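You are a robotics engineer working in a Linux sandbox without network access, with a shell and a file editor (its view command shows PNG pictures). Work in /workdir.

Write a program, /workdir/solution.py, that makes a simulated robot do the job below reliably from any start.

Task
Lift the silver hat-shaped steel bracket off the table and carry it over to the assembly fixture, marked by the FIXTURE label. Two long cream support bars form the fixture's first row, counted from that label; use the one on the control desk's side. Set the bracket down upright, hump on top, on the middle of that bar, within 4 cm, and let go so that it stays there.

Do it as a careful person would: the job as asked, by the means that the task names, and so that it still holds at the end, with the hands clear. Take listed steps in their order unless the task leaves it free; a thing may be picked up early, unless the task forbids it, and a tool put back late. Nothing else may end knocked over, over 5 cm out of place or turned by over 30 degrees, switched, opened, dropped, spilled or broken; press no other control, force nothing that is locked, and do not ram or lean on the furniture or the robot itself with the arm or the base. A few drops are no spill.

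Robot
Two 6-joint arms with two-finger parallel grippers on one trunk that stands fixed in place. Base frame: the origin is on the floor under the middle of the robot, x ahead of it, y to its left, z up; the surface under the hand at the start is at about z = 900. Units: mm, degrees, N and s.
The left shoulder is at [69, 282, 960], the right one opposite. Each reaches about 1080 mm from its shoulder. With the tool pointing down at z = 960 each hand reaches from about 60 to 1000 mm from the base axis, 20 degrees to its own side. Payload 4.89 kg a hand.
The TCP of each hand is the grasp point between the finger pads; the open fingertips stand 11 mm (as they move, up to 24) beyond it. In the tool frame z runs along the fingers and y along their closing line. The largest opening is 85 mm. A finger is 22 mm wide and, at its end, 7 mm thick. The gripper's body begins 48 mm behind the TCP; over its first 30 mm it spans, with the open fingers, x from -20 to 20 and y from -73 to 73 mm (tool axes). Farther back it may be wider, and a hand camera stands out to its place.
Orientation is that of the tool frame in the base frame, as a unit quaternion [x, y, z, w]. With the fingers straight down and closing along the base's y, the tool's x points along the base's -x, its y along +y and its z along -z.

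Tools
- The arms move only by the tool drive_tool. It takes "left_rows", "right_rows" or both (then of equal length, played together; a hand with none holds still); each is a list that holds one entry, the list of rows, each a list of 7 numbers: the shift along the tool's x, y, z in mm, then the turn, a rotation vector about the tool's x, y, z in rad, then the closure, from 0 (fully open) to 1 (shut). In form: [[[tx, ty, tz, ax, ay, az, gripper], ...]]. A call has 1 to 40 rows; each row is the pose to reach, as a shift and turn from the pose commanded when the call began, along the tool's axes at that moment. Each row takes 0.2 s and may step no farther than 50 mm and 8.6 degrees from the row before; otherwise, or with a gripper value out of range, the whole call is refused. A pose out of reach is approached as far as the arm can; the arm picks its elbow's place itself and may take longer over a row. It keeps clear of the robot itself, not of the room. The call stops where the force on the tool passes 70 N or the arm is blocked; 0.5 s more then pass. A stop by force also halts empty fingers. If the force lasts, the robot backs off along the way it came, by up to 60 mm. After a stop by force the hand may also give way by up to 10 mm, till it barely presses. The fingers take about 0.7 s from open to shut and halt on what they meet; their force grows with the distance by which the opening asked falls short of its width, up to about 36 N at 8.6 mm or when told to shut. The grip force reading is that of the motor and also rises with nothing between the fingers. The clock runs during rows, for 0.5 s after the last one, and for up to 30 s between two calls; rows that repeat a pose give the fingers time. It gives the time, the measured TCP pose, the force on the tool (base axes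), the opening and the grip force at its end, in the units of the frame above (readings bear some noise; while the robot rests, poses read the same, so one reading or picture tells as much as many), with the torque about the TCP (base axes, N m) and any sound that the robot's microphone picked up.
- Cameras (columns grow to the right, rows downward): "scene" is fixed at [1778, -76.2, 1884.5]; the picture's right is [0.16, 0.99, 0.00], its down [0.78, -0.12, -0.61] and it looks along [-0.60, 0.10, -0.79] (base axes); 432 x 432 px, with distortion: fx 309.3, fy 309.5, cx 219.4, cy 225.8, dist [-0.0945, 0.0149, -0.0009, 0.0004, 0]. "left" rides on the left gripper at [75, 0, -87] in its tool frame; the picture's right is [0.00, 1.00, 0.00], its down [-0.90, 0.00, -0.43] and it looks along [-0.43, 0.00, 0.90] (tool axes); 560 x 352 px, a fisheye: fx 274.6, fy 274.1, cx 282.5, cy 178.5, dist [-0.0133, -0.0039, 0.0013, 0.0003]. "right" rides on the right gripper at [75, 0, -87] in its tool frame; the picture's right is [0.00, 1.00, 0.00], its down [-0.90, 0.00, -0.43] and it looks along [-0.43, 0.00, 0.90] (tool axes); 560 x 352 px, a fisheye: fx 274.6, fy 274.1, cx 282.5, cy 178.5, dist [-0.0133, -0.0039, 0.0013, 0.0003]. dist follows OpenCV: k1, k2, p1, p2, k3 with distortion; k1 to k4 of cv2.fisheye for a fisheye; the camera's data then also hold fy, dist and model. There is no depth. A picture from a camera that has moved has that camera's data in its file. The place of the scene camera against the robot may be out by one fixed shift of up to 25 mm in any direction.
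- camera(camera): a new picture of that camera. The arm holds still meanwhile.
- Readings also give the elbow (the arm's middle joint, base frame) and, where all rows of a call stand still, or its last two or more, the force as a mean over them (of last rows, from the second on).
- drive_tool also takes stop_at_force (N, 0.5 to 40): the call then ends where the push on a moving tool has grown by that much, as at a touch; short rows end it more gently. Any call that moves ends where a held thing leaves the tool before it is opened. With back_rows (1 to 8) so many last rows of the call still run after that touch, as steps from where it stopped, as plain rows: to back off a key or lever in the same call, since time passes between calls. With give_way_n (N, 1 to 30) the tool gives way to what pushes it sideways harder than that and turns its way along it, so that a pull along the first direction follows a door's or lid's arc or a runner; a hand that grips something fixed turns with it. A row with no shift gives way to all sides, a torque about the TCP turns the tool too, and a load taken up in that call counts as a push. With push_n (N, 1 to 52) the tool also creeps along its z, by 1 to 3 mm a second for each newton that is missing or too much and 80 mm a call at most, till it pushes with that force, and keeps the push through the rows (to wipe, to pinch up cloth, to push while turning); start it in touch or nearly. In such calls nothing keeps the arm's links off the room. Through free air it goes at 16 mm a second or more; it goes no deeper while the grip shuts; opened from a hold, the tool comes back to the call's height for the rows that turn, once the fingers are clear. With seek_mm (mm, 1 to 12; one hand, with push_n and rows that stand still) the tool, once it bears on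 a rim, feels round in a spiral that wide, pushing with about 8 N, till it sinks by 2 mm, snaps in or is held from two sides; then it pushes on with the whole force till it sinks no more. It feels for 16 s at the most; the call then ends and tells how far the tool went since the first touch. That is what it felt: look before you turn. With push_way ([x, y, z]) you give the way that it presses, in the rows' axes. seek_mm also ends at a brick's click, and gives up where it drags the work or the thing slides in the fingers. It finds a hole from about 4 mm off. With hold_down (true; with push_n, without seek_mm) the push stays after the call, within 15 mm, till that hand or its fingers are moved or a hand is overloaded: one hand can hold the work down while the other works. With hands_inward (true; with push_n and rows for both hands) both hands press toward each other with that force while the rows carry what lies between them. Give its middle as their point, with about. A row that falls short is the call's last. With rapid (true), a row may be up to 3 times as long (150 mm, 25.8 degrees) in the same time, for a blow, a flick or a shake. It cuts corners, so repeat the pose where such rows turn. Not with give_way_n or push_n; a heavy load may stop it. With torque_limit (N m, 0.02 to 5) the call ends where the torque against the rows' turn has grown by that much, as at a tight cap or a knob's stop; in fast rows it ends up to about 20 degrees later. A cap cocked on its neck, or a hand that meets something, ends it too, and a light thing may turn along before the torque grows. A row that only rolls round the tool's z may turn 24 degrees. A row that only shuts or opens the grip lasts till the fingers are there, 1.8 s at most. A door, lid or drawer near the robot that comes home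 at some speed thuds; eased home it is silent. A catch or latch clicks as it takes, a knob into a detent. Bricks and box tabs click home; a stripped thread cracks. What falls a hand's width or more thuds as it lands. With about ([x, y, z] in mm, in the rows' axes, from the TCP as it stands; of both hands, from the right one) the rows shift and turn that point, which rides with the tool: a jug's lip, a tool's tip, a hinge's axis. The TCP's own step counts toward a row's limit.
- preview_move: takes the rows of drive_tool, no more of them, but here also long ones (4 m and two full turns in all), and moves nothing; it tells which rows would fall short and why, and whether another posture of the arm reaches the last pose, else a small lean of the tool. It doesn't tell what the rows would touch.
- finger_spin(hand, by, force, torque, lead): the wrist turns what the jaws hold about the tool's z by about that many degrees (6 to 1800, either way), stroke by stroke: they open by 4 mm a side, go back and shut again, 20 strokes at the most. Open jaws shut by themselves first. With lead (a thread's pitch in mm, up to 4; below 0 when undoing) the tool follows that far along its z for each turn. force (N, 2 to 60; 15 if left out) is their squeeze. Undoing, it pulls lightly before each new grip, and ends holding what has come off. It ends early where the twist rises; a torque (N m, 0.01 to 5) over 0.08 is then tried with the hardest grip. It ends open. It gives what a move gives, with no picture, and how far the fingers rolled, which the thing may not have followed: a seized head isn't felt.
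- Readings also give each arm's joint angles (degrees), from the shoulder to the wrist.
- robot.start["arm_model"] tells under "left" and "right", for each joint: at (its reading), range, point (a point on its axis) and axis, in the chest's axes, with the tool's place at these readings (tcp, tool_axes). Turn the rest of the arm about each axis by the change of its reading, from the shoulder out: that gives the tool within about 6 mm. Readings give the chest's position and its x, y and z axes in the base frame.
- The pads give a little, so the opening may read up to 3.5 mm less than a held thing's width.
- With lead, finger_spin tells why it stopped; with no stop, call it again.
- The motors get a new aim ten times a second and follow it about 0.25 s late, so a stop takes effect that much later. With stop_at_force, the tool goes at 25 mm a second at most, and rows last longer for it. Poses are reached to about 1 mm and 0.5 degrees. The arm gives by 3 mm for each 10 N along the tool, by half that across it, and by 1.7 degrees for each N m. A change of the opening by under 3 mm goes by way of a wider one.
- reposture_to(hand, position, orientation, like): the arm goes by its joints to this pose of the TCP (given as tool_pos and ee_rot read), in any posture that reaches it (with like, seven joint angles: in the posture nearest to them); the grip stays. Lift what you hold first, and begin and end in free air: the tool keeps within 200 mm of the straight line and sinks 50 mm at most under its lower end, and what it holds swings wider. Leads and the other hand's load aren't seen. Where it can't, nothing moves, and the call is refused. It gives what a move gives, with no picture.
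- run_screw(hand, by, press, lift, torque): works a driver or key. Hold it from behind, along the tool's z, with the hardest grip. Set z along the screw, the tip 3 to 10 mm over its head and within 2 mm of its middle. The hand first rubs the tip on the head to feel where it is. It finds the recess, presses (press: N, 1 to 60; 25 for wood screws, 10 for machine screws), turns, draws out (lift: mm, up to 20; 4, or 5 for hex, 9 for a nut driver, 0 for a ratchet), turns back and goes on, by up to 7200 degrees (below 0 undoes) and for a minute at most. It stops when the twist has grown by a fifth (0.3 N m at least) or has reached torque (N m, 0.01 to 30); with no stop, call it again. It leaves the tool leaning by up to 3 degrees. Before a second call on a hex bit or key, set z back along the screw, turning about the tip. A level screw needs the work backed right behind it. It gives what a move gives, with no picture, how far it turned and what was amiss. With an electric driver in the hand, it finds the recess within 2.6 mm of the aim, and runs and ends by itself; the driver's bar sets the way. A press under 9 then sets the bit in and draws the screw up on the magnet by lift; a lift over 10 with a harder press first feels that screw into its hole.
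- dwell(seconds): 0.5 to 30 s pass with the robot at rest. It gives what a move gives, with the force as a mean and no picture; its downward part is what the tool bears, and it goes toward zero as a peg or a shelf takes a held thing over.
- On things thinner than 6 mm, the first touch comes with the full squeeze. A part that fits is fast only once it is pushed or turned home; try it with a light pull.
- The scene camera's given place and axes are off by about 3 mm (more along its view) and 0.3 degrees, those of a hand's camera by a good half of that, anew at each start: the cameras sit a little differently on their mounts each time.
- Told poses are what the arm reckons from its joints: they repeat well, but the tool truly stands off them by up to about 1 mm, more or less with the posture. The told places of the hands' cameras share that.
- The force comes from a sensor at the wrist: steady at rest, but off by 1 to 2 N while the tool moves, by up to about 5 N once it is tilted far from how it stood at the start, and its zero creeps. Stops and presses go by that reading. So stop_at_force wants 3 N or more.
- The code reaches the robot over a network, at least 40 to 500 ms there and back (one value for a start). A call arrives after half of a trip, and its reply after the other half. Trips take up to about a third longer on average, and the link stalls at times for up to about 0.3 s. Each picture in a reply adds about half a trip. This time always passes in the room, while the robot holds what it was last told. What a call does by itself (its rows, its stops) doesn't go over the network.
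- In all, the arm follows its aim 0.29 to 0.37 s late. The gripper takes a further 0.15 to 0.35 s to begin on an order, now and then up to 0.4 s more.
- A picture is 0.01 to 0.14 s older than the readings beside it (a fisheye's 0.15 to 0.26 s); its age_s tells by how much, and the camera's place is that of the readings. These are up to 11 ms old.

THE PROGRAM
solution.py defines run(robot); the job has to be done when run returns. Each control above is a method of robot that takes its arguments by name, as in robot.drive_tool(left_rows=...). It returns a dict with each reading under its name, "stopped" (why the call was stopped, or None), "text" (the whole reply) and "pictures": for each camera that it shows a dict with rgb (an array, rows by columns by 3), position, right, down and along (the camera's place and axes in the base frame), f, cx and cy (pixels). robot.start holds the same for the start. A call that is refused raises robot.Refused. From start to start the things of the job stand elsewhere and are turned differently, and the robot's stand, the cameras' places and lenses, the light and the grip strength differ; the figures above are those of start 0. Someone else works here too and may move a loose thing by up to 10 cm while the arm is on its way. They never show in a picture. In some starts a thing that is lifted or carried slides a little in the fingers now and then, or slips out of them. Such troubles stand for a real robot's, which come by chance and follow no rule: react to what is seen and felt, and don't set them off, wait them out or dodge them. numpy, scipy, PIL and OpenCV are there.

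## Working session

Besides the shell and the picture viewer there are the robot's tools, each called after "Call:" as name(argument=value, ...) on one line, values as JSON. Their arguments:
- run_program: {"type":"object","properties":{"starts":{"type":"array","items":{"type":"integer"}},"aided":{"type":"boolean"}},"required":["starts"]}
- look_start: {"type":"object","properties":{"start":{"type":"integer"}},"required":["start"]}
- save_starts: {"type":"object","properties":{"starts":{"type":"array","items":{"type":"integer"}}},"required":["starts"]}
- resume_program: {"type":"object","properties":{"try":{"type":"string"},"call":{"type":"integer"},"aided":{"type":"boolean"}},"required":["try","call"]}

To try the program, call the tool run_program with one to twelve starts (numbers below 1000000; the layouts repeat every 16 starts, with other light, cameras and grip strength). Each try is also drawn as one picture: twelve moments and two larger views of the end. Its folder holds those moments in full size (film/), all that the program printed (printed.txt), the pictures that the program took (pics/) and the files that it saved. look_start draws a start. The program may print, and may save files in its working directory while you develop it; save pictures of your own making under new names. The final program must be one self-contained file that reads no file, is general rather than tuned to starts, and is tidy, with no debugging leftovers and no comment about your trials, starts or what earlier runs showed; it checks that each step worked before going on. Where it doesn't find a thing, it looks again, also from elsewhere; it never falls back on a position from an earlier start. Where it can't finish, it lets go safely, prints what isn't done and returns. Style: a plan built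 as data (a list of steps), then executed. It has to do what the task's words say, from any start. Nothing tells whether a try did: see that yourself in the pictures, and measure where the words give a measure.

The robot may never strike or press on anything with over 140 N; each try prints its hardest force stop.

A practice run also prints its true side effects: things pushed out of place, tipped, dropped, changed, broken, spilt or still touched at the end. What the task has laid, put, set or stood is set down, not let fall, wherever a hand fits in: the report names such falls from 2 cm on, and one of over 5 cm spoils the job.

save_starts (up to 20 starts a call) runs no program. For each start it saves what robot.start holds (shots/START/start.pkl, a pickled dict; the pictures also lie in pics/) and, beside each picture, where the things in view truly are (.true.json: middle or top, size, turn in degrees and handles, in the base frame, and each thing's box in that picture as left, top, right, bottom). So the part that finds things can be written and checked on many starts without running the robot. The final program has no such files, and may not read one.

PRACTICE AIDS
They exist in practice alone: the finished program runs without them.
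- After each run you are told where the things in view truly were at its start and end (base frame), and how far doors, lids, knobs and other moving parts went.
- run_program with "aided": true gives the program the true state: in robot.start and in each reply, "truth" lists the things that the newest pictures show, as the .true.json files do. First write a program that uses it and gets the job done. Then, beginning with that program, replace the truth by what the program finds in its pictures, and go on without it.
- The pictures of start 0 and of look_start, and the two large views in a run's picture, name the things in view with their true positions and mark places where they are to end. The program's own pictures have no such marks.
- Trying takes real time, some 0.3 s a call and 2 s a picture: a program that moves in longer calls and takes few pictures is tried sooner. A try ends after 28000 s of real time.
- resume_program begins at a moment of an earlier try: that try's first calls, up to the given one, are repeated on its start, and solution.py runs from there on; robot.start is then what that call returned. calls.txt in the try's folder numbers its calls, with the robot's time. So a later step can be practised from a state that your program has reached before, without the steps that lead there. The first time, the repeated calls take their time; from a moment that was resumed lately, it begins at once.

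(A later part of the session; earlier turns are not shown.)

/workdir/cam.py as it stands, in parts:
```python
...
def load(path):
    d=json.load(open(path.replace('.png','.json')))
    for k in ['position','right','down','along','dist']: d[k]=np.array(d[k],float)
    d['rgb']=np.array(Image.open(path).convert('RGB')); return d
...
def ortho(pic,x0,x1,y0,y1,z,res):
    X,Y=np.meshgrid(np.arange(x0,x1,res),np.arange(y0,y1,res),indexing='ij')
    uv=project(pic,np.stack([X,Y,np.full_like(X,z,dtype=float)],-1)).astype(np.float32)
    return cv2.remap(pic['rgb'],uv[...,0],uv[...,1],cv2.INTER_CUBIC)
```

```bash
cd /workdir && cat stress.py && cat mont.py && cat shots/0/pics/*scene*.true.json | head -c 5000; ls shots/0 shots/0/pics
```

```text
import numpy as np, pickle, time
from scipy.spatial.transform import Rotation as Rot
MODE='@MODE@'
DOWN=np.diag([-1.,1,-1])
def ori(yaw,lean=0,roll=0): return Rot.from_euler('x',roll,degrees=True).as_matrix()@Rot.from_euler('z',yaw,degrees=True).as_matrix()@Rot.from_euler('y',-lean,degrees=True).as_matrix()@DOWN
class Lost(Exception): pass
def run(robot):
    st=dict(robot.start); T={}; full=open('full.txt','w'); h='left'
    def upd(r):
        st.update(r)
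        for t in r.get('truth',[]): T[t['name']]=t
        return r
    upd(robot.start)
    def rows(h,p,R,g,step=40):
        p0=np.array(st[h+'_tool_pos']);R0=Rot.from_quat(st[h+'_ee_rot']).as_matrix()
        d=R0.T@(np.array(p)-p0); w=Rot.from_matrix(R0.T@R).as_rotvec()
        n=int(max(1,np.ceil(np.linalg.norm(d)/step),np.ceil(np.degrees(np.linalg.norm(w))/8)))
        return [[*(d*(i/n)),*(w*(i/n)),g] for i in range(1,n+1)]
    def go(h,p,R,g=0,step=40,hold=0,**k):
        rr=rows(h,p,R,g,step=step); rr=rr+[rr[-1]]*hold
        r=upd(robot.drive_tool(**{h+'_rows':[rr]},**k))
        b=T.get('silver hat bracket',dict(centre=0,yaw=0,tilt=0))
        print(r['clock'],h,np.round(p).astype(int),'->',r[h+'_tool_pos'],(r['stopped'] or '')[:50],'gap',r[h+'_finger_gap'],r[h+'_grasp_force'],r[h+'_wrist_force'],'B',b['centre'],b['yaw'],b['tilt'],r.get('heard'),file=full)
        if r['stopped'] and 'blocked' in r['stopped']: print(r['text']); raise StopIteration
        return r
    def pic(): upd(robot.camera(camera=h))
    def br():
        b=T['silver hat bracket']; y=(b['yaw']+(90 if MODE.startswith('wall') else 0)+110)%180-110
        c=np.array(b['centre'][:2]); 
        if MODE.startswith('zed'): c=c+15*ori(y)[:2,0]
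        return c,y
    zg={'wall':930,'wallsoft':930,'zed':924.5,'edge':926,'edgesoft':926,'edgehigh':931}[MODE]
    G={'edgesoft':0.53,'wallsoft':0.47}.get(MODE,1); O=.1 if MODE.startswith('wall') else .22
    try:
        go('right',[400,-300,1450],ori(0)); go(h,[300,120,1220],ori(0)); pic()
        F=np.array(T['assembly fixture']['top']); bar=F+[-300,-186,5]; home=bar[:2]+[-400,200]
        for cyc in range(8):
          try:
            for _ in range(4):
                c,y=br(); go(h,[*c,1020],ori(y),O)
                go(h,[*c,960],ori(y),O,hold=4)
                if np.linalg.norm(br()[0]-c)>3: go(h,[*c,1020],ori(y),O); continue
                r=go(h,[*c,zg],ori(y),O,stop_at_force=8)
                if r['stopped']: print('TOUCH',r[h+'_tool_pos'])
                if np.linalg.norm(br()[0]-c)>3: go(h,[*c,1020],ori(y),O); continue
                break
            r=go(h,[*c,zg],ori(y),G,hold=3); pic(); t0=r['clock']; out=[r[h+'_finger_gap'],r[h+'_grasp_force']]
            def rel(): return Rot.from_quat(st[h+'_ee_rot']).as_matrix().T@(np.array(T['silver hat bracket']['centre'])-st[h+'_tool_pos'])
            last=[rel()]
            def carry(p,R,**k):
                r=go(h,p,R,G,**k); b=T['silver hat bracket']
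                if r[h+'_finger_gap']<35 or np.linalg.norm(rel())>50:
                    upd(robot.dwell(seconds=1)); pic(); b=T['silver hat bracket']; print(cyc,out,'LOST t',round(r['clock']-t0,1),b['centre'],b['yaw'],b['tilt'])
                    go(h,[*st[h+'_tool_pos'][:2],1110],R,0,hold=3); pic()
                    if b['tilt']>3 or b['centre'][0]-bar[0]>-290: raise StopIteration
                    raise Lost
                if np.linalg.norm(rel()-last[0])>2.5 or b['tilt']>2: out.append((round(r['clock']-t0,1),[int(v) for v in np.round(rel())],b['tilt'],r[h+'_finger_gap'])); last[0]=rel()
            carry([*c,990],ori(y),step=8)
            for d,yy in [((30,-100),0),((-30,60),-40),((0,0),-20)]: carry([*(home+d),990],ori(yy))
            pic()
            carry([*home,955],ori(-20))
            go(h,[*home,920],ori(-20),G,stop_at_force=4); p=np.array(st[h+'_tool_pos'])
            go(h,p,ori(-20),O,hold=3); go(h,p+[0,0,100],ori(-20),O); print(cyc,out,'ok')
          except Lost: pass
    except StopIteration: pass
    full.close()
import sys,glob
from PIL import Image,ImageDraw
def mont(files,out,n=3,scale=1):
    ims=[Image.open(f).convert('RGB') for f in files]
    w=int(max(i.width for i in ims)*scale);h=int(max(i.height for i in ims)*scale)
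    M=Image.new('RGB',(w*n,h*((len(ims)+n-1)//n)))
    for k,(f,i) in enumerate(zip(files,ims)):
        i=i.resize((int(i.width*scale),int(i.height*scale)),Image.LANCZOS)
        ImageDraw.Draw(i).text((3,3),'/'.join(f.split('/')[-3:]),fill=(255,255,0))
        M.paste(i,((k%n)*w,(k//n)*h))
    M.save(out)
if __name__=='__main__':
    mont(sys.argv[3:],sys.argv[1],int(sys.argv[2]))
{"time_s": 0.0, "things": [{"name": "silver hat bracket", "centre": [400.0, 250.0, 911.0], "size": [90.0, 44.0, 22.0], "yaw": 5.0, "tilt": 0, "foot_top_z": [900.0, 922.0], "box": [233, 122, 244, 133]}, {"name": "assembly fixture", "top": [1070.0, 180.0, 970.0], "size": [550.0, 1110.0], "yaw": -90.0}, {"name": "fixture clamp switch", "centre": [533.0, -290.0, 988.0], "handles": [[533.0, -290.0, 995.0]], "moves": "turns", "axis": [0.0, 0.0, -1.0], "pivot": [533.0, -290.0, 976.0], "now": 0.0, "shut_open": [0.0, 90.0], "box": [129, 134, 137, 144]}, {"name": "black hat bracket", "centre": [360.0, -37.0, 911.0], "size": [90.0, 44.0, 22.0], "yaw": -90.0, "tilt": 0, "foot_top_z": [900.0, 922.0], "box": [176, 122, 193, 132]}, {"name": "main switch", "centre": [625.0, -290.0, 988.0], "handles": [[625.0, -290.0, 995.0]], "moves": "turns", "axis": [0.0, 0.0, -1.0], "pivot": [625.0, -290.0, 976.0], "now": 90.0, "shut_open": [0.0, 90.0]}, {"name": "front right clamp arm", "centre": [770.0, -182.0, 1136.0], "moves": "turns", "axis": [1.0, 0.0, 0.0], "pivot": [770.0, -150.0, 1048.0], "now": 115.0, "shut_open": [0.0, 115.0], "box": [134, 117, 166, 158]}, {"name": "gun test button", "centre": [533.0, -390.0, 983.0], "handles": [[533.0, -390.0, 988.0]], "moves": "slides", "axis": [0.0, 0.0, -1.0], "now": -0.0, "shut_open": [0.0, 4.0]}, {"name": "far clamp switch", "centre": [625.0, -390.0, 988.0], "handles": [[625.0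, -390.0, 995.0]], "moves": "turns", "axis": [0.0, 0.0, -1.0], "pivot": [625.0, -390.0, 976.0], "now": 90.0, "shut_open": [0.0, 90.0]}, {"name": "front left clamp arm", "centre": [770.0, 542.0, 1136.0], "moves": "turns", "axis": [-1.0, 0.0, 0.0], "pivot": [770.0, 510.0, 1048.0], "now": 115.0, "shut_open": [0.0, 115.0], "box": [312, 103, 346, 146]}, {"name": "reset button", "centre": [533.0, -490.0, 983.0], "handles": [[533.0, -490.0, 988.0]], "moves": "slides", "axis": [0.0, 0.0, -1.0], "now": -0.0, "shut_open": [0.0, 4.0]}, {"name": "emergency stop button", "centre": [625.0, -490.0, 1001.0], "handles": [[625.0, -490.0, 1010.0]], "moves": "slides", "axis": [0.0, 0.0, -1.0], "now": 0.0, "shut_open": [0.0, 8.0]}]}shots/0:
pics
start.pkl

shots/0/pics:
000_left.json
000_left.png
000_left.true.json
000_right.json
000_right.png
000_right.true.json
000_scene.json
000_scene.png
000_scene.true.json
```

View /workdir/start0/pics/000_scene.png

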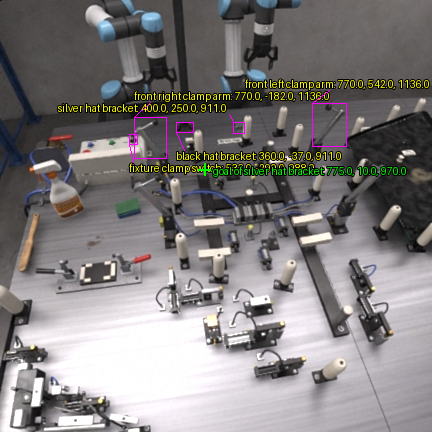

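```bash
cd /workdir && cat > dump.py <<'E'
import pickle,sys,numpy as np
from PIL import Image,ImageDraw
def sheet(ims,out,n=3,labels=None,scale=1):
    ims=[Image.fromarray(i) if isinstance(i,np.ndarray) else i for i in ims]
    if scale!=1: ims=[i.resize((int(i.width*scale),int(i.height*scale)),Image.LANCZOS) for i in ims]
    w=max(i.width for i in ims);h=max(i.height for i in ims)
    M=Image.new('RGB',(w*n,h*((len(ims)+n-1)//n)))
    for k,i in enumerate(ims):
        i=i.convert('RGB')
        if labels: ImageDraw.Draw(i).text((3,3),str(labels[k]),fill=(255,255,0))
        M.paste(i,((k%n)*w,(k//n)*h))
    M.save(out)
if __name__=='__main__':
    log=pickle.load(open(sys.argv[1],'rb'))
    sheet([l[2]['rgb'] for l in log],'a.png',4,[f'{i} {l[0]} {l[1]}' for i,l in enumerate(log)],0.8)
E
python dump.py runs/004_start2/log.pkl
```

```text
(no output)
```

View /workdir/a.png

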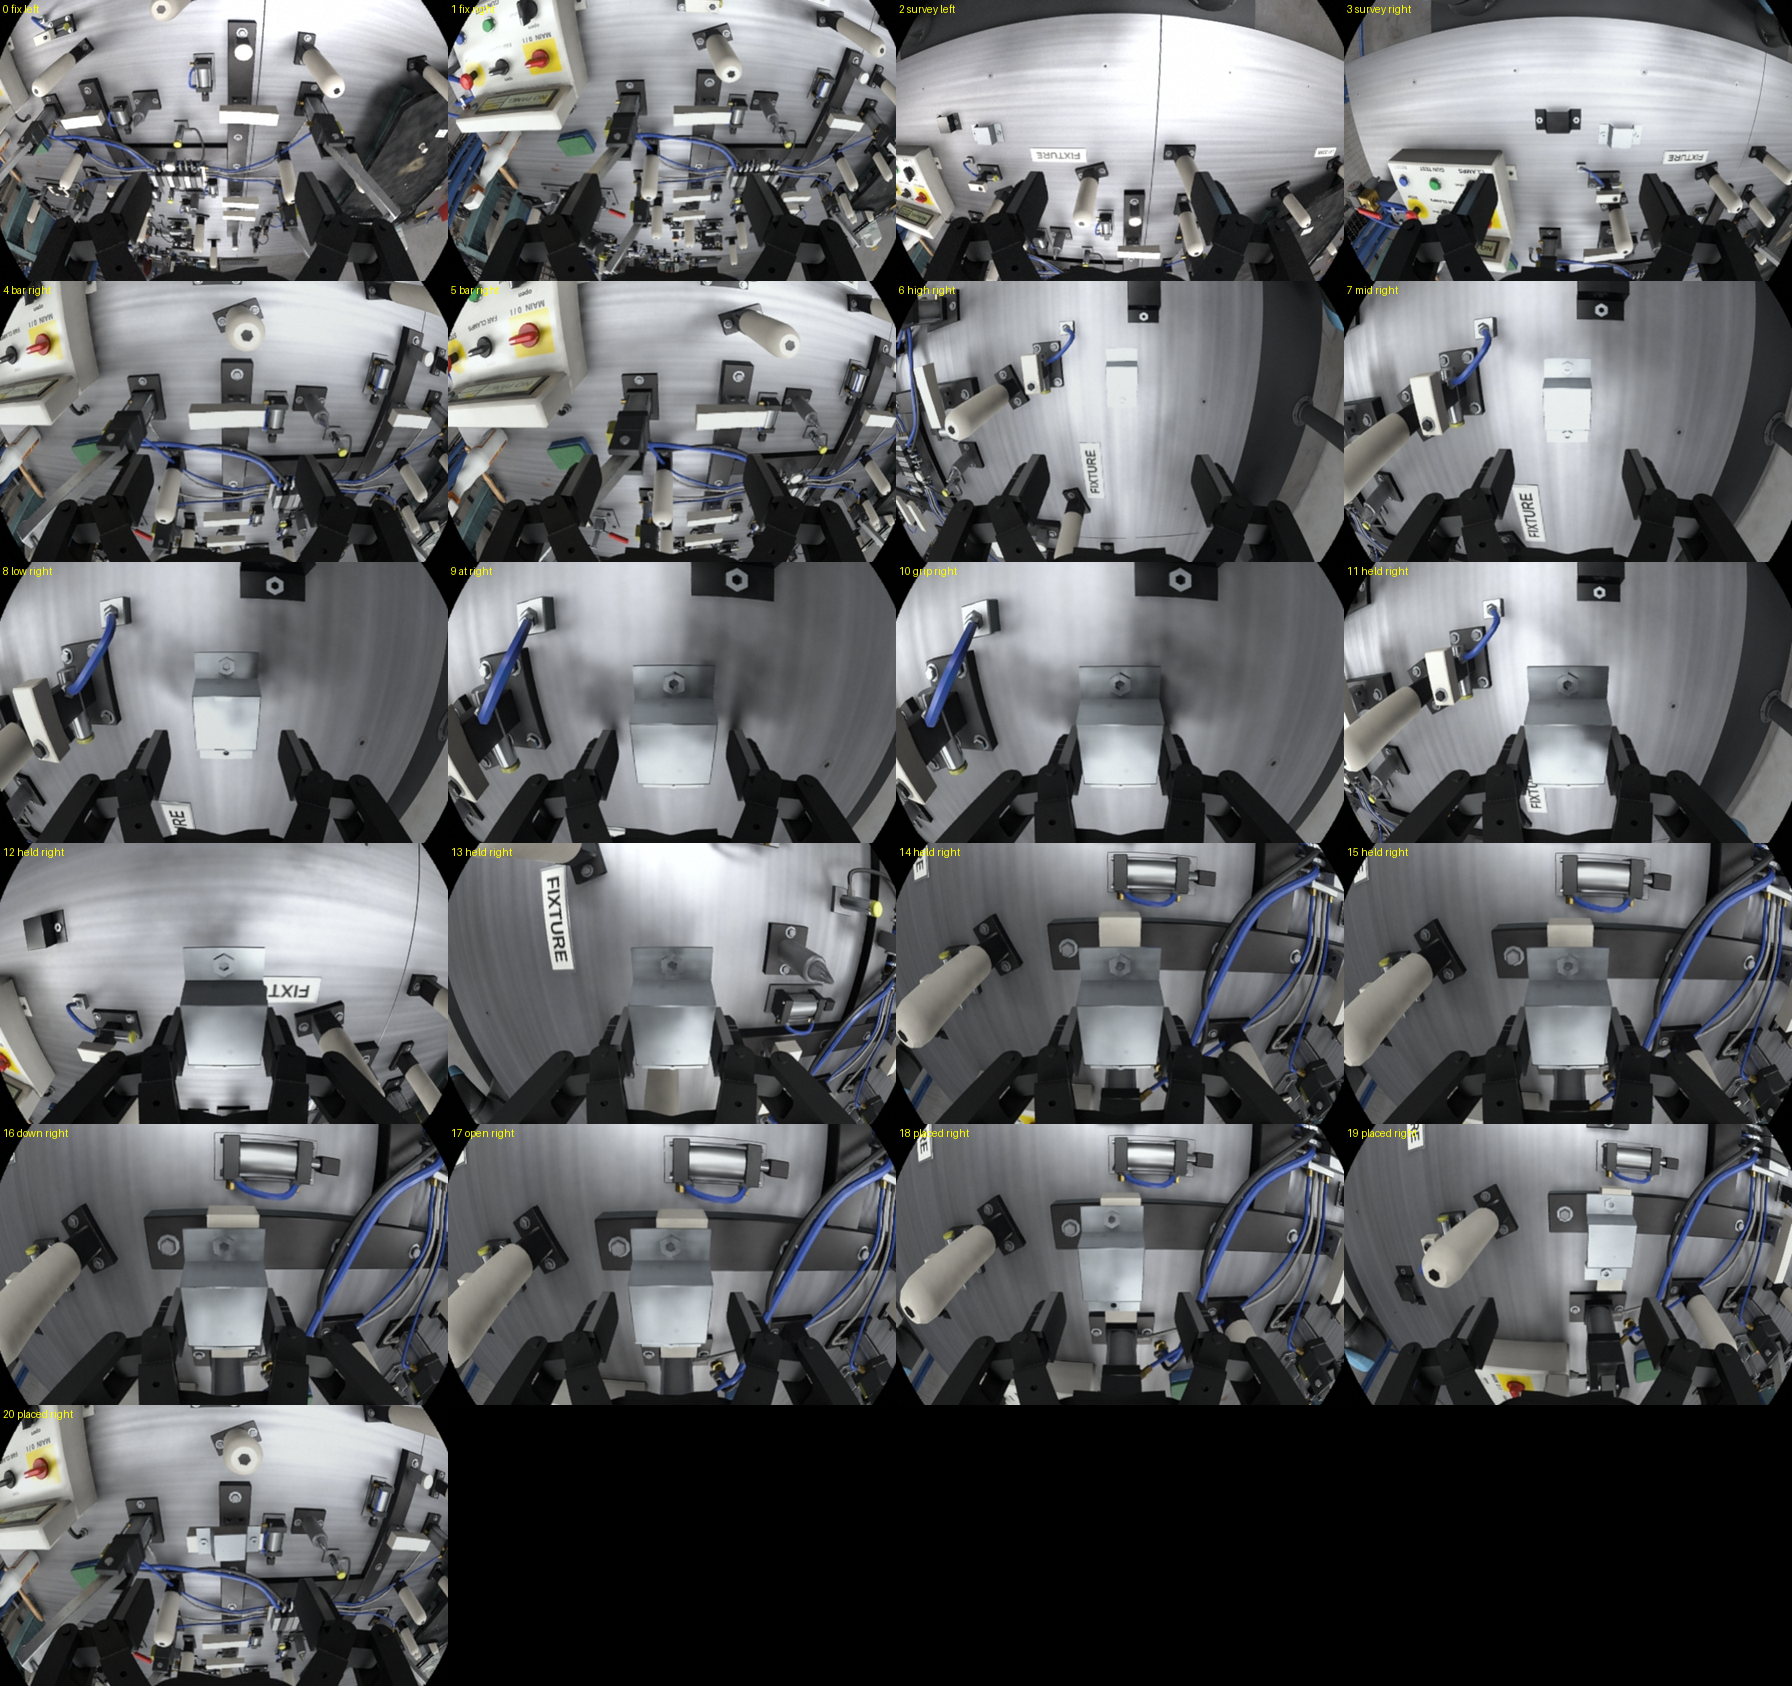

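```bash
cd /workdir && cat summ.py; python - <<'E'
import json,numpy as np,glob,pickle
for s in range(16):
    T={}
    for f in glob.glob(f'shots/{s}/pics/*.true.json'):
        for t in json.load(open(f))['things']: T[t['name']]=t
    F=np.array(T['assembly fixture']['top']);B=F+[-300,-186,5]
    b=T.get('silver hat bracket');k=T.get('black hat bracket')
    st=pickle.load(open(f'shots/{s}/start.pkl','rb'))
    print(s,B[:2],b and (b['centre'][:2],b['yaw']),b and np.round(np.array(b['centre'][:2])-B[:2]),k and np.round(np.array(k['centre'][:2])-B[:2]),b and 'dL %d dR %d'%(np.hypot(b['centre'][0]-60,b['centre'][1]-420),np.hypot(b['centre'][0]-60,b['centre'][1]+420)),st['left_tool_pos'],st['right_tool_pos'])
print(json.dumps(st['arm_model'],default=lambda x:np.asarray(x).tolist()))
E
grep -l -i blocked runs/*/*.txt; grep -h -i "blocked" runs/*/printed.txt | cut -c1-400
```

```text
import pickle,json,sys
for s in map(int,sys.argv[1:]):
    d=pickle.load(open(f'shots/{s}/start.pkl','rb'))
    T={}
    for c in ['scene','left','right']:
        for t in json.load(open(f'shots/{s}/pics/000_{c}.true.json'))['things']: T.setdefault(t['name'],t)
    print(s,'L',d['left_tool_pos'],'R',d['right_tool_pos'],'cam',d['pictures']['scene']['position'],d['pictures']['scene']['f'],d['pictures']['left']['f'], d['chest position'])
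    for n,t in T.items():
        if 'bracket' in n or 'assembly' in n or 'main sw' in n or 'clamp arm' in n: print('    ',n,t.get('centre',t.get('top')),t.get('size'),t.get('yaw'),t.get('now'))
    print('    ',[n for n in T if not ('bracket' in n or 'assembly' in n or 'switch' in n or 'button' in n or 'clamp arm' in n)])
0 [770.  -6.] ([400.0, 250.0], 5.0) [-370.  256.] [-410.  -31.] dL 380 dR 751 [466.6, 310.9, 1249.7] [456.8, -127.8, 1182.7]
1 [770.  -6.] ([297.0, 197.0], -76.0) [-473.  203.] [-410.  -54.] dL 325 dR 660 [473.5, 300.2, 1193.2] [378.9, -82.6, 1242.2]
2 [ 720. -106.] ([401.0, -93.0], -91.0) [-319.   13.] [-351. -114.] dL 615 dR 472 [372.7, 107.4, 1253.0] [568.7, -363.3, 1193.6]
3 [720. -56.] ([303.0, -37.0], -115.0) [-417.   19.] [-410. -181.] dL 517 dR 453 [531.8, 176.9, 1191.2] [435.4, -188.5, 1236.6]
4 [720. -56.] ([225.0, 8.0], -108.0) [-495.   64.] [-410. -187.] dL 443 dR 458 [457.3, 125.0, 1230.9] [511.0, -230.5, 1189.5]
5 [720. -56.] ([218.0, -16.0], 44.0) [-502.   40.] [-410.    2.] dL 463 dR 433 [445.5, 164.6, 1223.4] [510.2, -232.3, 1157.0]
6 [720.  -6.] ([273.0, 104.0], -61.0) [-447.  110.] [-336. -114.] dL 381 dR 565 [550.0, 261.7, 1198.5] [446.8, -158.6, 1239.9]
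7 [720. -56.] ([414.0, 7.0], 149.0) [-306.   63.] [-410.   17.] dL 543 dR 554 [505.8, 241.6, 1162.4] [599.2, -271.9, 1159.2]
8 [720. -56.] ([408.0, -255.0], 76.0) [-312. -199.] [-410. -233.] dL 759 dR 385 [379.4, 82.3, 1216.9] [545.7, -407.5, 1201.2]
9 [720. -56.] ([205.0, -54.0], -138.0) [-515.    2.] [-410. -248.] dL 495 dR 393 [452.9, 140.8, 1192.7] [426.3, -206.4, 1255.7]
10 [720. -56.] ([370.0, 76.0], -39.0) [-350.  132.] [-410.   24.] dL 463 dR 584 [437.0, 183.1, 1246.2] [507.6, -237.9, 1169.6]
11 [720. -56.] ([355.0, -81.0], 161.0) [-365.  -25.] None dL 581 dR 449 [457.4, 126.0, 1179.0] [587.5, -283.5, 1167.7]
12 [820.  44.] ([511.0, -34.0], -75.0) [-309.  -78.] [-410. -177.] dL 639 dR 593 [486.8, 277.9, 1226.9] [514.5, -222.1, 1172.8]
13 [720. -56.] ([263.0, 1.0], -96.0) [-457.   57.] [-410.  -71.] dL 465 dR 467 [560.6, 260.2, 1180.6] [504.2, -245.0, 1166.7]
14 [720.  -6.] ([240.0, -1.0], -129.0) [-480.    5.] [-335. -114.] dL 457 dR 456 [538.3, 278.9, 1181.9] [531.8, -176.7, 1183.9]
15 [ 720. -106.] ([322.0, 53.0], -168.0) [-398.  159.] [-332. -114.] dL 450 dR 540 [452.9, 140.2, 1214.4] [494.7, -263.4, 1172.4]
{"left": {"at": [19.3, -2.94, 0.0, 82.36, 79.38, 89.97, 19.3], "range": [[-170.0, 170.0], [-95.0, 112.0], [0.0, 0.0], [2.0, 164.0], [-66.0, 273.0], [-170.0, 170.0], [-175.0, 175.0]], "point": [[60.0, 420.0, 0.0], [14.4, 289.7, 0.0], [14.4, 289.7, 0.0], [37.1, 420.6, 424.4], [400.8, 293.3, 496.4], [358.8, 173.4, 496.4], [453.1, 140.3, 396.3]], "axis": [[0.0, 0.0, -1.0], [0.3304, 0.9438, 0.0], [0.0, 0.0, 0.0], [0.3304, 0.9438, 0.0], [-0.3304, -0.9438, 0.0], [0.9438, -0.3304, -0.0007], [0.0008, 0.0002, 1.0]], "slides": [false, false, false, false, false, false, false], "tcp": [453.0, 140.3, 254.3], "tool_axes": [[-1.0, 0.0, 0.0008], [0.0, 1.0, -0.0002], [-0.0008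, -0.0002, -1.0]]}, "right": {"at": [2.97, -6.52, 0.0, 91.78, 85.28, 90.01, 2.96], "range": [[-170.0, 170.0], [-95.0, 112.0], [0.0, 0.0], [2.0, 164.0], [-66.0, 273.0], [-170.0, 170.0], [-175.0, 175.0]], "point": [[60.0, -420.0, 0.0], [52.9, -282.2, 0.0], [52.9, -282.2, 0.0], [11.4, -415.5, 422.2], [401.6, -395.3, 454.6], [395.0, -268.5, 454.6], [494.9, -263.3, 354.7]], "axis": [[0.0, 0.0, 1.0], [-0.0518, 0.9987, 0.0], [0.0, 0.0, 0.0], [-0.0518, 0.9987, 0.0], [0.0518, -0.9987, 0.0], [-0.9987, -0.0518, -0.0004], [0.0004, -0.0001, -1.0]], "slides": [false, false, false, false, false, false, false], "tcp": [495.0, -263.3, 212.6], "tool_axes": [[-1.0, -0.0002, -0.0004], [-0.0002, 1.0, -0.0001], [0.0004, -0.0001, -1.0]]}}
runs/003_start3/printed.txt
runs/004_start3/full.txt
runs/004_start3/printed.txt
runs/004_start5/full.txt
runs/004_start5/printed.txt
runs/004_start9/full.txt
runs/004_start9/printed.txt
9.1 left [ 330  480 1240] -> [316.6, 371.5, 1231.7] stopped in row 6 (left hand): the arm was blocked (upper arm on something outside); the commanded pose is now the measured one gap 85.3 0.1 [0.2, -0.1, 0.1] B [303.0, -37.0, 911.0] -115.0 0 []
14.0 right [ 630.  -56. 1165.] -> [361.7, -174.4, 1207.9] stopped in row 4 (left hand): the arm was blocked (upper arm on something outside); the commanded pose is now the measured one gap 85.3 0.0 [0.6, -1.5, -0.6] B [303.0, -37.0, 911.0] -115.0 0 []
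17.4 right [ 630. -146. 1165.] -> [622.9, -148.5, 1165.5] stopped in row 7 (left hand): the arm was blocked (upper arm on something outside); the commanded pose is now the measured one gap 85.3 0.1 [0.3, -0.5, 0.0] B [303.0, -37.0, 911.0] -115.0 0 []
19.4 right [ 303.  -37. 1130.] -> [621.2, -147.3, 1165.7] stopped in row 2 (left hand): the arm was blocked (upper arm on something outside); the commanded pose is now the measured one gap 85.3 0.0 [-0.3, -0.4, -0.1] B [303.0, -37.0, 911.0] -115.0 0 []
21.5 right [ 303.  -37. 1020.] -> [620.8, -147.6, 1164.7] stopped in row 2 (left hand): the arm was blocked (upper arm on something outside); the commanded pose is now the measured one gap 66.3 0.1 [-0.3, -0.5, 0.2] B [303.0, -37.0, 911.0] -115.0 0 []
23.5 right [303. -37. 960.] -> [617.5, -146.9, 1162.6] stopped in row 2 (left hand): the arm was blocked (upper arm on something outside); the commanded pose is now the measured one gap 66.3 0.2 [-0.3, -0.9, 0.2] B [303.0, -37.0, 911.0] -115.0 0 []
stopped in row 9 (right hand): the arm was blocked (forearm on something outside); the commanded pose is now the measured one
stopped in row 14 (right hand): the arm was blocked (forearm on something outside); the commanded pose is now the measured one
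stopped in row 9 (right hand): the arm was blocked (forearm on something outside); the commanded pose is now the measured one
```

```bash
cd /workdir && python - <<'E'
import pickle,numpy as np,cv2
from dump import sheet
ims=[];lab=[]
for s in [1,2,3,4,5,6,7,9]:
    log=pickle.load(open(f'runs/004_start{s}/log.pkl','rb'))
    l=[l for l in log if l[0]=='high'][0]
    im=l[2]['rgb'].astype(np.float32); g=cv2.GaussianBlur(im,(0,0),1.5)+8
    c=np.log(g[...,1])-np.log(g[...,0]); c-=np.median(c[100:250,150:400])
    ims+= [l[2]['rgb'],np.clip(128+c*2000,0,255).astype(np.uint8)]; lab+=[s,s]
sheet(ims,'a.png',4,lab,0.8)
E
```

```text
(no output)
```

View /workdir/a.png

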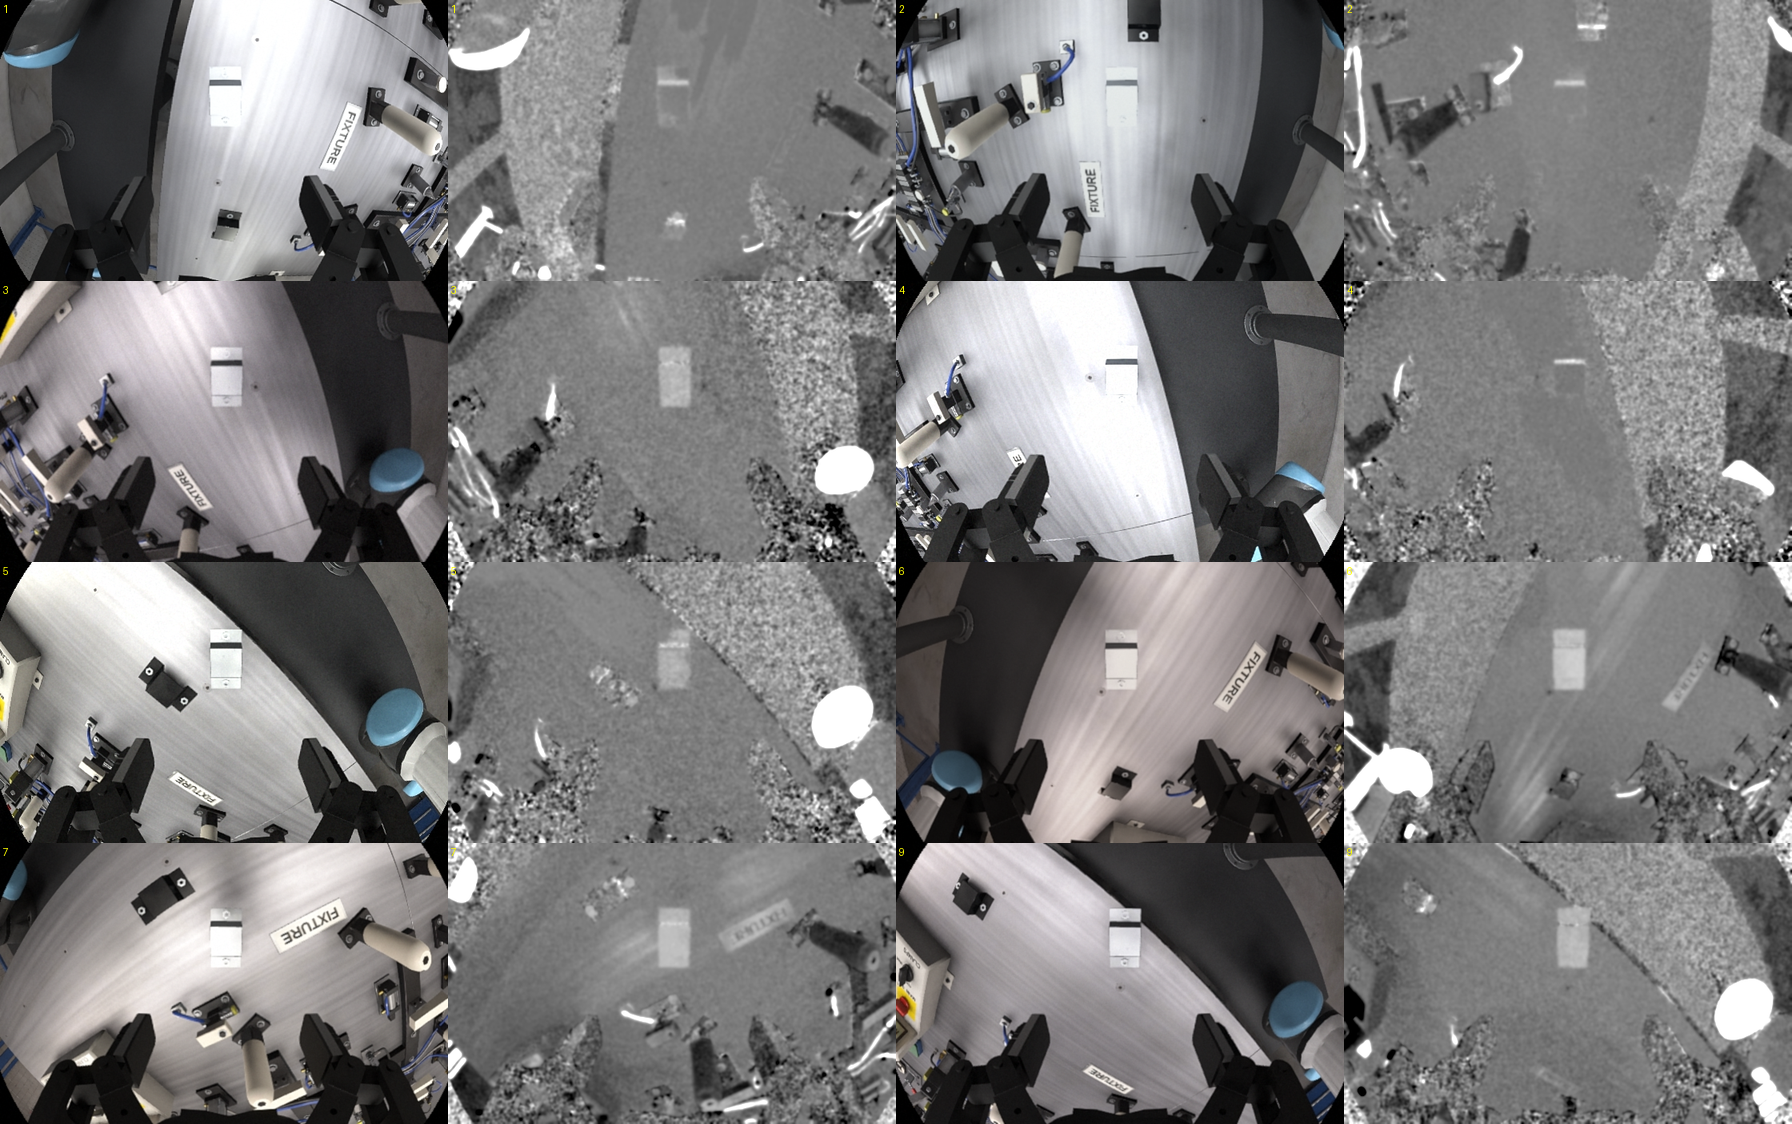

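```bash
cd /workdir && head -12 runs/003_start3/printed.txt | cut -c1-330; echo; cut -c1-250 runs/004_start1/full.txt | head -14; echo; grep -h -B2 blocked runs/004_start*/full.txt | cut -c1-330; python - <<'E'
import re,glob
for f in sorted(glob.glob('runs/004*/full.txt')):
    m=[(eval(l[l.rindex('['):]),l.split('->')[1].split(']')[0],l.split()[1]) for l in open(f)]
    a=min(m,key=lambda a:a[0][1]); print(f,a)
E
```

```text
1.6 both [559.3, 220.0, 1240.0] [559.9, -159.8, 1240.3] None
5.7 both [301.1, 220.0, 1218.4] [300.8, -200.4, 1217.9] None
9.1 left [ 330  480 1240] -> [316.6, 371.5, 1231.7] stopped in row 6 (left hand): the arm was blocked (upper arm on something outside); the commanded pose is now the measured one gap 85.3 0.1 [0.2, -0.1, 0.1] B [303.0, -37.0, 911.0] -115.0 0 []
14.0 right [ 630.  -56. 1165.] -> [361.7, -174.4, 1207.9] stopped in row 4 (left hand): the arm was blocked (upper arm on something outside); the commanded pose is now the measured one gap 85.3 0.0 [0.6, -1.5, -0.6] B [303.0, -37.0, 911.0] -115.0 0 []
17.4 right [ 630. -146. 1165.] -> [622.9, -148.5, 1165.5] stopped in row 7 (left hand): the arm was blocked (upper arm on something outside); the commanded pose is now the measured one gap 85.3 0.1 [0.3, -0.5, 0.0] B [303.0, -37.0, 911.0] -115.0 0 []
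19.4 right [ 303.  -37. 1130.] -> [621.2, -147.3, 1165.7] stopped in row 2 (left hand): the arm was blocked (upper arm on something outside); the commanded pose is now the measured one gap 85.3 0.0 [-0.3, -0.4, -0.1] B [303.0, -37.0, 911.0] -115.0 0 []
21.5 right [ 303.  -37. 1020.] -> [620.8, -147.6, 1164.7] stopped in row 2 (left hand): the arm was blocked (upper arm on something outside); the commanded pose is now the measured one gap 66.3 0.1 [-0.3, -0.5, 0.2] B [303.0, -37.0, 911.0] -115.0 0 []
23.5 right [303. -37. 960.] -> [617.5, -146.9, 1162.6] stopped in row 2 (left hand): the arm was blocked (upper arm on something outside); the commanded pose is now the measured one gap 66.3 0.2 [-0.3, -0.9, 0.2] B [303.0, -37.0, 911.0] -115.0 0 []
41.6 right [303. -37. 926.] -> [304.8, -35.4, 927.0] None gap 68.9 1.6 [-0.4, 1.6, 4.9] B [302.0, -39.0, 911.0] -113.0 0 []
44.1 right [303. -37. 926.] -> [303.2, -37.6, 927.3] None gap 28.9 25.2 [-0.6, -2.2, 8.1] B [290.0, -35.0, 911.0] -115.0 0 []
47.7 right [ 303.  -37. 1115.] -> [303.9, -36.1, 1111.7] None gap 28.9 24.8 [-0.2, -0.4, -0.8] B [289.0, -35.0, 911.0] -115.0 0 []
clock: 47.7

7.8 right [ 400 -300 1450] -> [401.4, -299.6, 1449.6] None gap 85.2 0.0 [-0.3, -0.2, -0.8] B [297.0, 197.0, 911.0] -76.0 0 None [-2.2, -1.2, 0.0, 39.7, 38.7, 90.1, -2.2]
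11.1 left [ 680   -6 1165] -> [679.2, -7.1, 1164.8] None gap 85.2 0.1 [0.0, -0.6, -0.9] B [297.0, 197.0, 911.0] -76.0 0 None [25.7, 31.2, 0.0, 49.3, 89.5, 94.4, 25.4]
13.1 left [ 680   84 1165] -> [680.2, 84.6, 1164.9] None gap 85.2 0.0 [0.3, -0.4, -0.5] B [297.0, 197.0, 911.0] -76.0 0 None [18.5, 22.9, 0.0, 61.9, 94.4, 93.1, 18.3]
16.6 left [ 297  197 1130] -> [297.8, 197.3, 1130.1] None gap 85.2 0.1 [0.4, 0.0, 0.2] B [297.0, 197.0, 911.0] -76.0 0 None [19.0, -27.1, 0.0, 112.2, 85.1, 90.1, -57.2]
18.4 left [ 297  197 1020] -> [296.5, 197.7, 1020.0] None gap 66.4 0.1 [0.2, -0.7, 0.0] B [297.0, 197.0, 911.0] -76.0 0 None [18.9, -26.1, 0.0, 127.8, 101.4, 90.1, -57.1]
20.2 left [297 197 960] -> [297.1, 196.2, 960.0] None gap 66.4 0.0 [0.1, 0.0, 0.5] B [297.0, 197.0, 911.0] -76.0 0 None [19.0, -22.9, 0.0, 135.3, 112.5, 89.9, -56.7]
22.9 left [297 197 926] -> [296.8, 197.2, 926.1] None gap 66.4 0.1 [-0.1, -0.1, 0.6] B [297.0, 197.0, 911.0] -76.0 0 None [18.8, -20.2, 0.0, 139.3, 119.2, 89.8, -57.4]
25.7 left [297 197 926] -> [296.9, 196.9, 925.4] None gap 43.6 34.3 [-0.4, 0.0, 0.6] B [297.0, 197.0, 911.0] -76.0 0 None [18.8, -20.1, 0.0, 139.4, 119.4, 89.9, -57.3]
27.6 left [ 297  197 1040] -> [297.2, 196.7, 1040.2] None gap 43.6 35.0 [0.1, -0.2, -1.6] B [298.0, 197.0, 1021.0] -76.0 0 None [19.1, -26.6, 0.0, 125.0, 98.4, 90.1, -56.7]
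29.4 left [ 357  129 1040] -> [357.3, 128.8, 1040.5] None gap 43.6 35.1 [0.0, 0.2, -0.9] B [357.0, 129.0, 1021.0] -90.0 0 None [25.5, -11.8, 0.0, 115.6, 103.8, 89.9, -64.5]
32.2 left [ 640  129 1040] -> [639.7, 128.9, 1040.8] None gap 43.6 34.7 [-0.2, -0.1, -0.8] B [640.0, 129.0, 1021.0] -90.0 0 None [14.8, 20.5, 0.0, 80.6, 101.4, 90.1, -75.2]
34.5 left [ 770   -1 1035] -> [770.4, -0.8, 1034.2] None gap 43.6 34.7 [0.2, -0.1, -0.9] B [771.0, -2.0, 1015.0] -90.0 4 None [20.0, 47.7, 0.0, 38.4, 87.6, 85.7, -69.9]
35.9 left [ 770   -2 1017] -> [769.3, -2.1, 1016.4] None gap 43.6 34.8 [-0.1, -0.3, -0.8] B [770.0, -4.0, 997.0] -90.0 5 None [20.0, 47.1, 0.0, 42.1, 91.0, 85.0, -69.9]
38.0 left [770  -5 985] -> [770.2, -2.6, 1006.9] stopped in row 6 (left hand): the force on the tool changed by as much as was asked; the commanded pose now lies on the row's line, as far along as the tool got gap 43.6 34.7 [0.1, -0.4, 0.9] B [770.0,

42.9 right [ 720  -51 1035] -> [719.9, -52.3, 1034.4] None gap 43.7 38.7 [-0.6, 0.1, -1.0] B [720.0, -53.0, 1020.0] 90.0 5 None [20.5, 38.4, 0.0, 53.7, 90.0, 94.8, 110.7]
44.8 right [ 720  -52 1017] -> [718.0, -48.8, 1025.2] None gap 43.7 39.0 [0.1, -0.3, -0.8] B [718.0, -49.0, 1011.0] 90.0 5 None [20.7, 37.6, 0.0, 56.7, 93.6, 94.7, 110.7]
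48.3 right [720 -55 985] -> [716.4, -46.0, 1020.1] stopped in row 9 (right hand): the arm was blocked (forearm on something outside); the commanded pose is now the measured one gap 43.7 38.5 [0.2, -0.1, -1.0] B [717.0, -47.0, 1006.0] 91.0 5 None [20.9, 37.5, 0.0, 57.9, 95.2, 94.7, 110.5]
--
43.7 right [ 720  -51 1035] -> [720.1, -51.2, 1035.0] None gap 43.5 29.5 [-0.2, -0.1, 0.2] B [720.0, -53.0, 1019.0] -90.0 5 None [20.6, 38.6, 0.0, 53.2, 89.6, 95.1, 110.8]
45.4 right [ 720  -52 1017] -> [718.5, -48.4, 1026.0] None gap 43.5 30.1 [1.2, 0.0, -0.4] B [719.0, -49.0, 1010.0] -90.0 5 None [20.6, 37.9, 0.0, 56.2, 93.1, 94.6, 110.6]
50.7 right [720 -55 985] -> [705.4, -38.1, 1007.4] stopped in row 14 (right hand): the arm was blocked (forearm on something outside); the commanded pose is now the measured one gap 43.5 29.5 [0.8, -0.7, 0.2] B [706.0, -39.0, 992.0] -89.0 5 None [21.9, 36.6, 0.0, 61.1, 97.6, 94.8, 110.8]
--
29.4 right [ 720  -51 1035] -> [720.2, -51.3, 1035.6] None gap 43.5 23.2 [-0.4, -0.3, -0.3] B [721.0, -53.0, 1021.0] 90.0 5 None [20.5, 38.2, 0.0, 53.9, 90.4, 94.8, 110.5]
30.4 right [ 720  -52 1017] -> [718.3, -48.8, 1025.5] None gap 43.5 23.3 [-0.1, -0.4, 0.3] B [719.0, -50.0, 1011.0] 90.0 5 None [20.7, 37.9, 0.0, 56.2, 93.1, 94.9, 110.5]
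32.8 right [720 -55 985] -> [714.7, -46.0, 1018.8] stopped in row 9 (right hand): the arm was blocked (forearm on something outside); the commanded pose is now the measured one gap 43.5 23.9 [-0.2, 0.3, -0.5] B [716.0, -47.0, 1004.0] 90.0 5 None [20.9, 37.2, 0.0, 58.6, 95.8, 94.5, 110.5]
runs/004_start1/full.txt ([19.0, -27.1, 0.0, 112.2, 85.1, 90.1, -57.2], ' [297.8, 197.3, 1130.1', 'left')
runs/004_start2/full.txt ([27.5, -5.0, 0.0, 96.7, 91.6, 90.3, -61.2], ' [401.8, -92.4, 1129.6', 'right')
runs/004_start3/full.txt ([40.7, -7.7, 0.0, 99.1, 91.4, 90.3, -24.1], ' [303.3, -35.6, 1129.2', 'right')
runs/004_start4/full.txt ([37.5, -12.9, 0.0, 116.4, 103.6, 90.1, 37.4], ' [285.6, 78.6, 1041.0', 'left')
runs/004_start5/full.txt ([50.6, -11.1, 0.0, 101.8, 90.7, 90.0, 6.4], ' [217.3, -17.5, 1130.3', 'right')
runs/004_start6/full.txt ([35.3, -18.9, 0.0, 107.6, 88.8, 90.1, -25.9], ' [272.0, 106.3, 1129.0', 'left')
runs/004_start7/full.txt ([29.4, -5.7, 0.0, 100.3, 94.9, 90.0, -5.6], ' [385.9, 82.0, 1110.2', 'left')
runs/004_start9/full.txt ([48.4, -17.0, 0.0, 106.2, 89.1, 90.2, 6.0], ' [204.4, -56.9, 1129.7', 'right')
```

```bash
cd /workdir && ls runs/003_start3 runs/003_start3/film; python - <<'E'
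import pickle
log=pickle.load(open('runs/003_start3/log.pkl','rb'))
for l in log[:8]: print(l[0],l[1],l[3]['left_tool_pos'],l[3]['left_joint angles'],l[3]['left_elbow'])
E
```

```text
runs/003_start3:
calls.txt
film
film.png
log.pkl
pics
printed.txt
solution.py

runs/003_start3/film:
00_0s.png
01_6s.png
02_6s.png
03_14s.png
04_19s.png
05_42s.png
06_42s.png
07_48s.png
08_53s.png
09_55s.png
10_55s.png
11_55s.pngTraceback (most recent call last):
  File "<stdin>", line 3, in <module>
KeyError: 'left_tool_pos'
```

```bash
cd /workdir && cat > data.py <<'E'
import pickle,glob,numpy as np
def logs():
    for f in sorted(glob.glob('runs/00[34]_start*/log.pkl')):
        log=pickle.load(open(f,'rb'))
        T={}
        for l in log: 
            for k,v in l[4].items(): T.setdefault(k,v)
        B=np.array(T['assembly fixture']['top'])+[-300,-186,5.5]
        yield f.split('/')[1],log,B
E
python - <<'E'
import numpy as np,cv2
from cam import *
from data import logs
from dump import sheet
ims=[];lab=[]
for n,log,B in logs():
    if n not in('004_start1','004_start2','004_start4','004_start6'): continue
    for l in log[:2]:
        ims.append(ortho(l[2],350,1150,-500,550,975,1.25)); lab.append(n+l[1])
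sheet(ims,'a.png',2,lab,0.9)
print({k:v for k,v in log[0][2].items() if k!='rgb'})
E
```

```text
{'position': array([ 459.8,  220.1, 1296.6]), 'right': array([ 2.9e-03,  1.0e+00, -6.0e-04]), 'down': array([ 0.7014, -0.0017,  0.7127]), 'along': array([ 0.7127, -0.0024, -0.7014]), 'f': 274.6, 'cx': 282.5, 'cy': 178.5, 'fy': 274.1, 'dist': array([-0.0133, -0.0039,  0.0013,  0.0003]), 'model': 'fisheye', 'age_s': 0.211}
```

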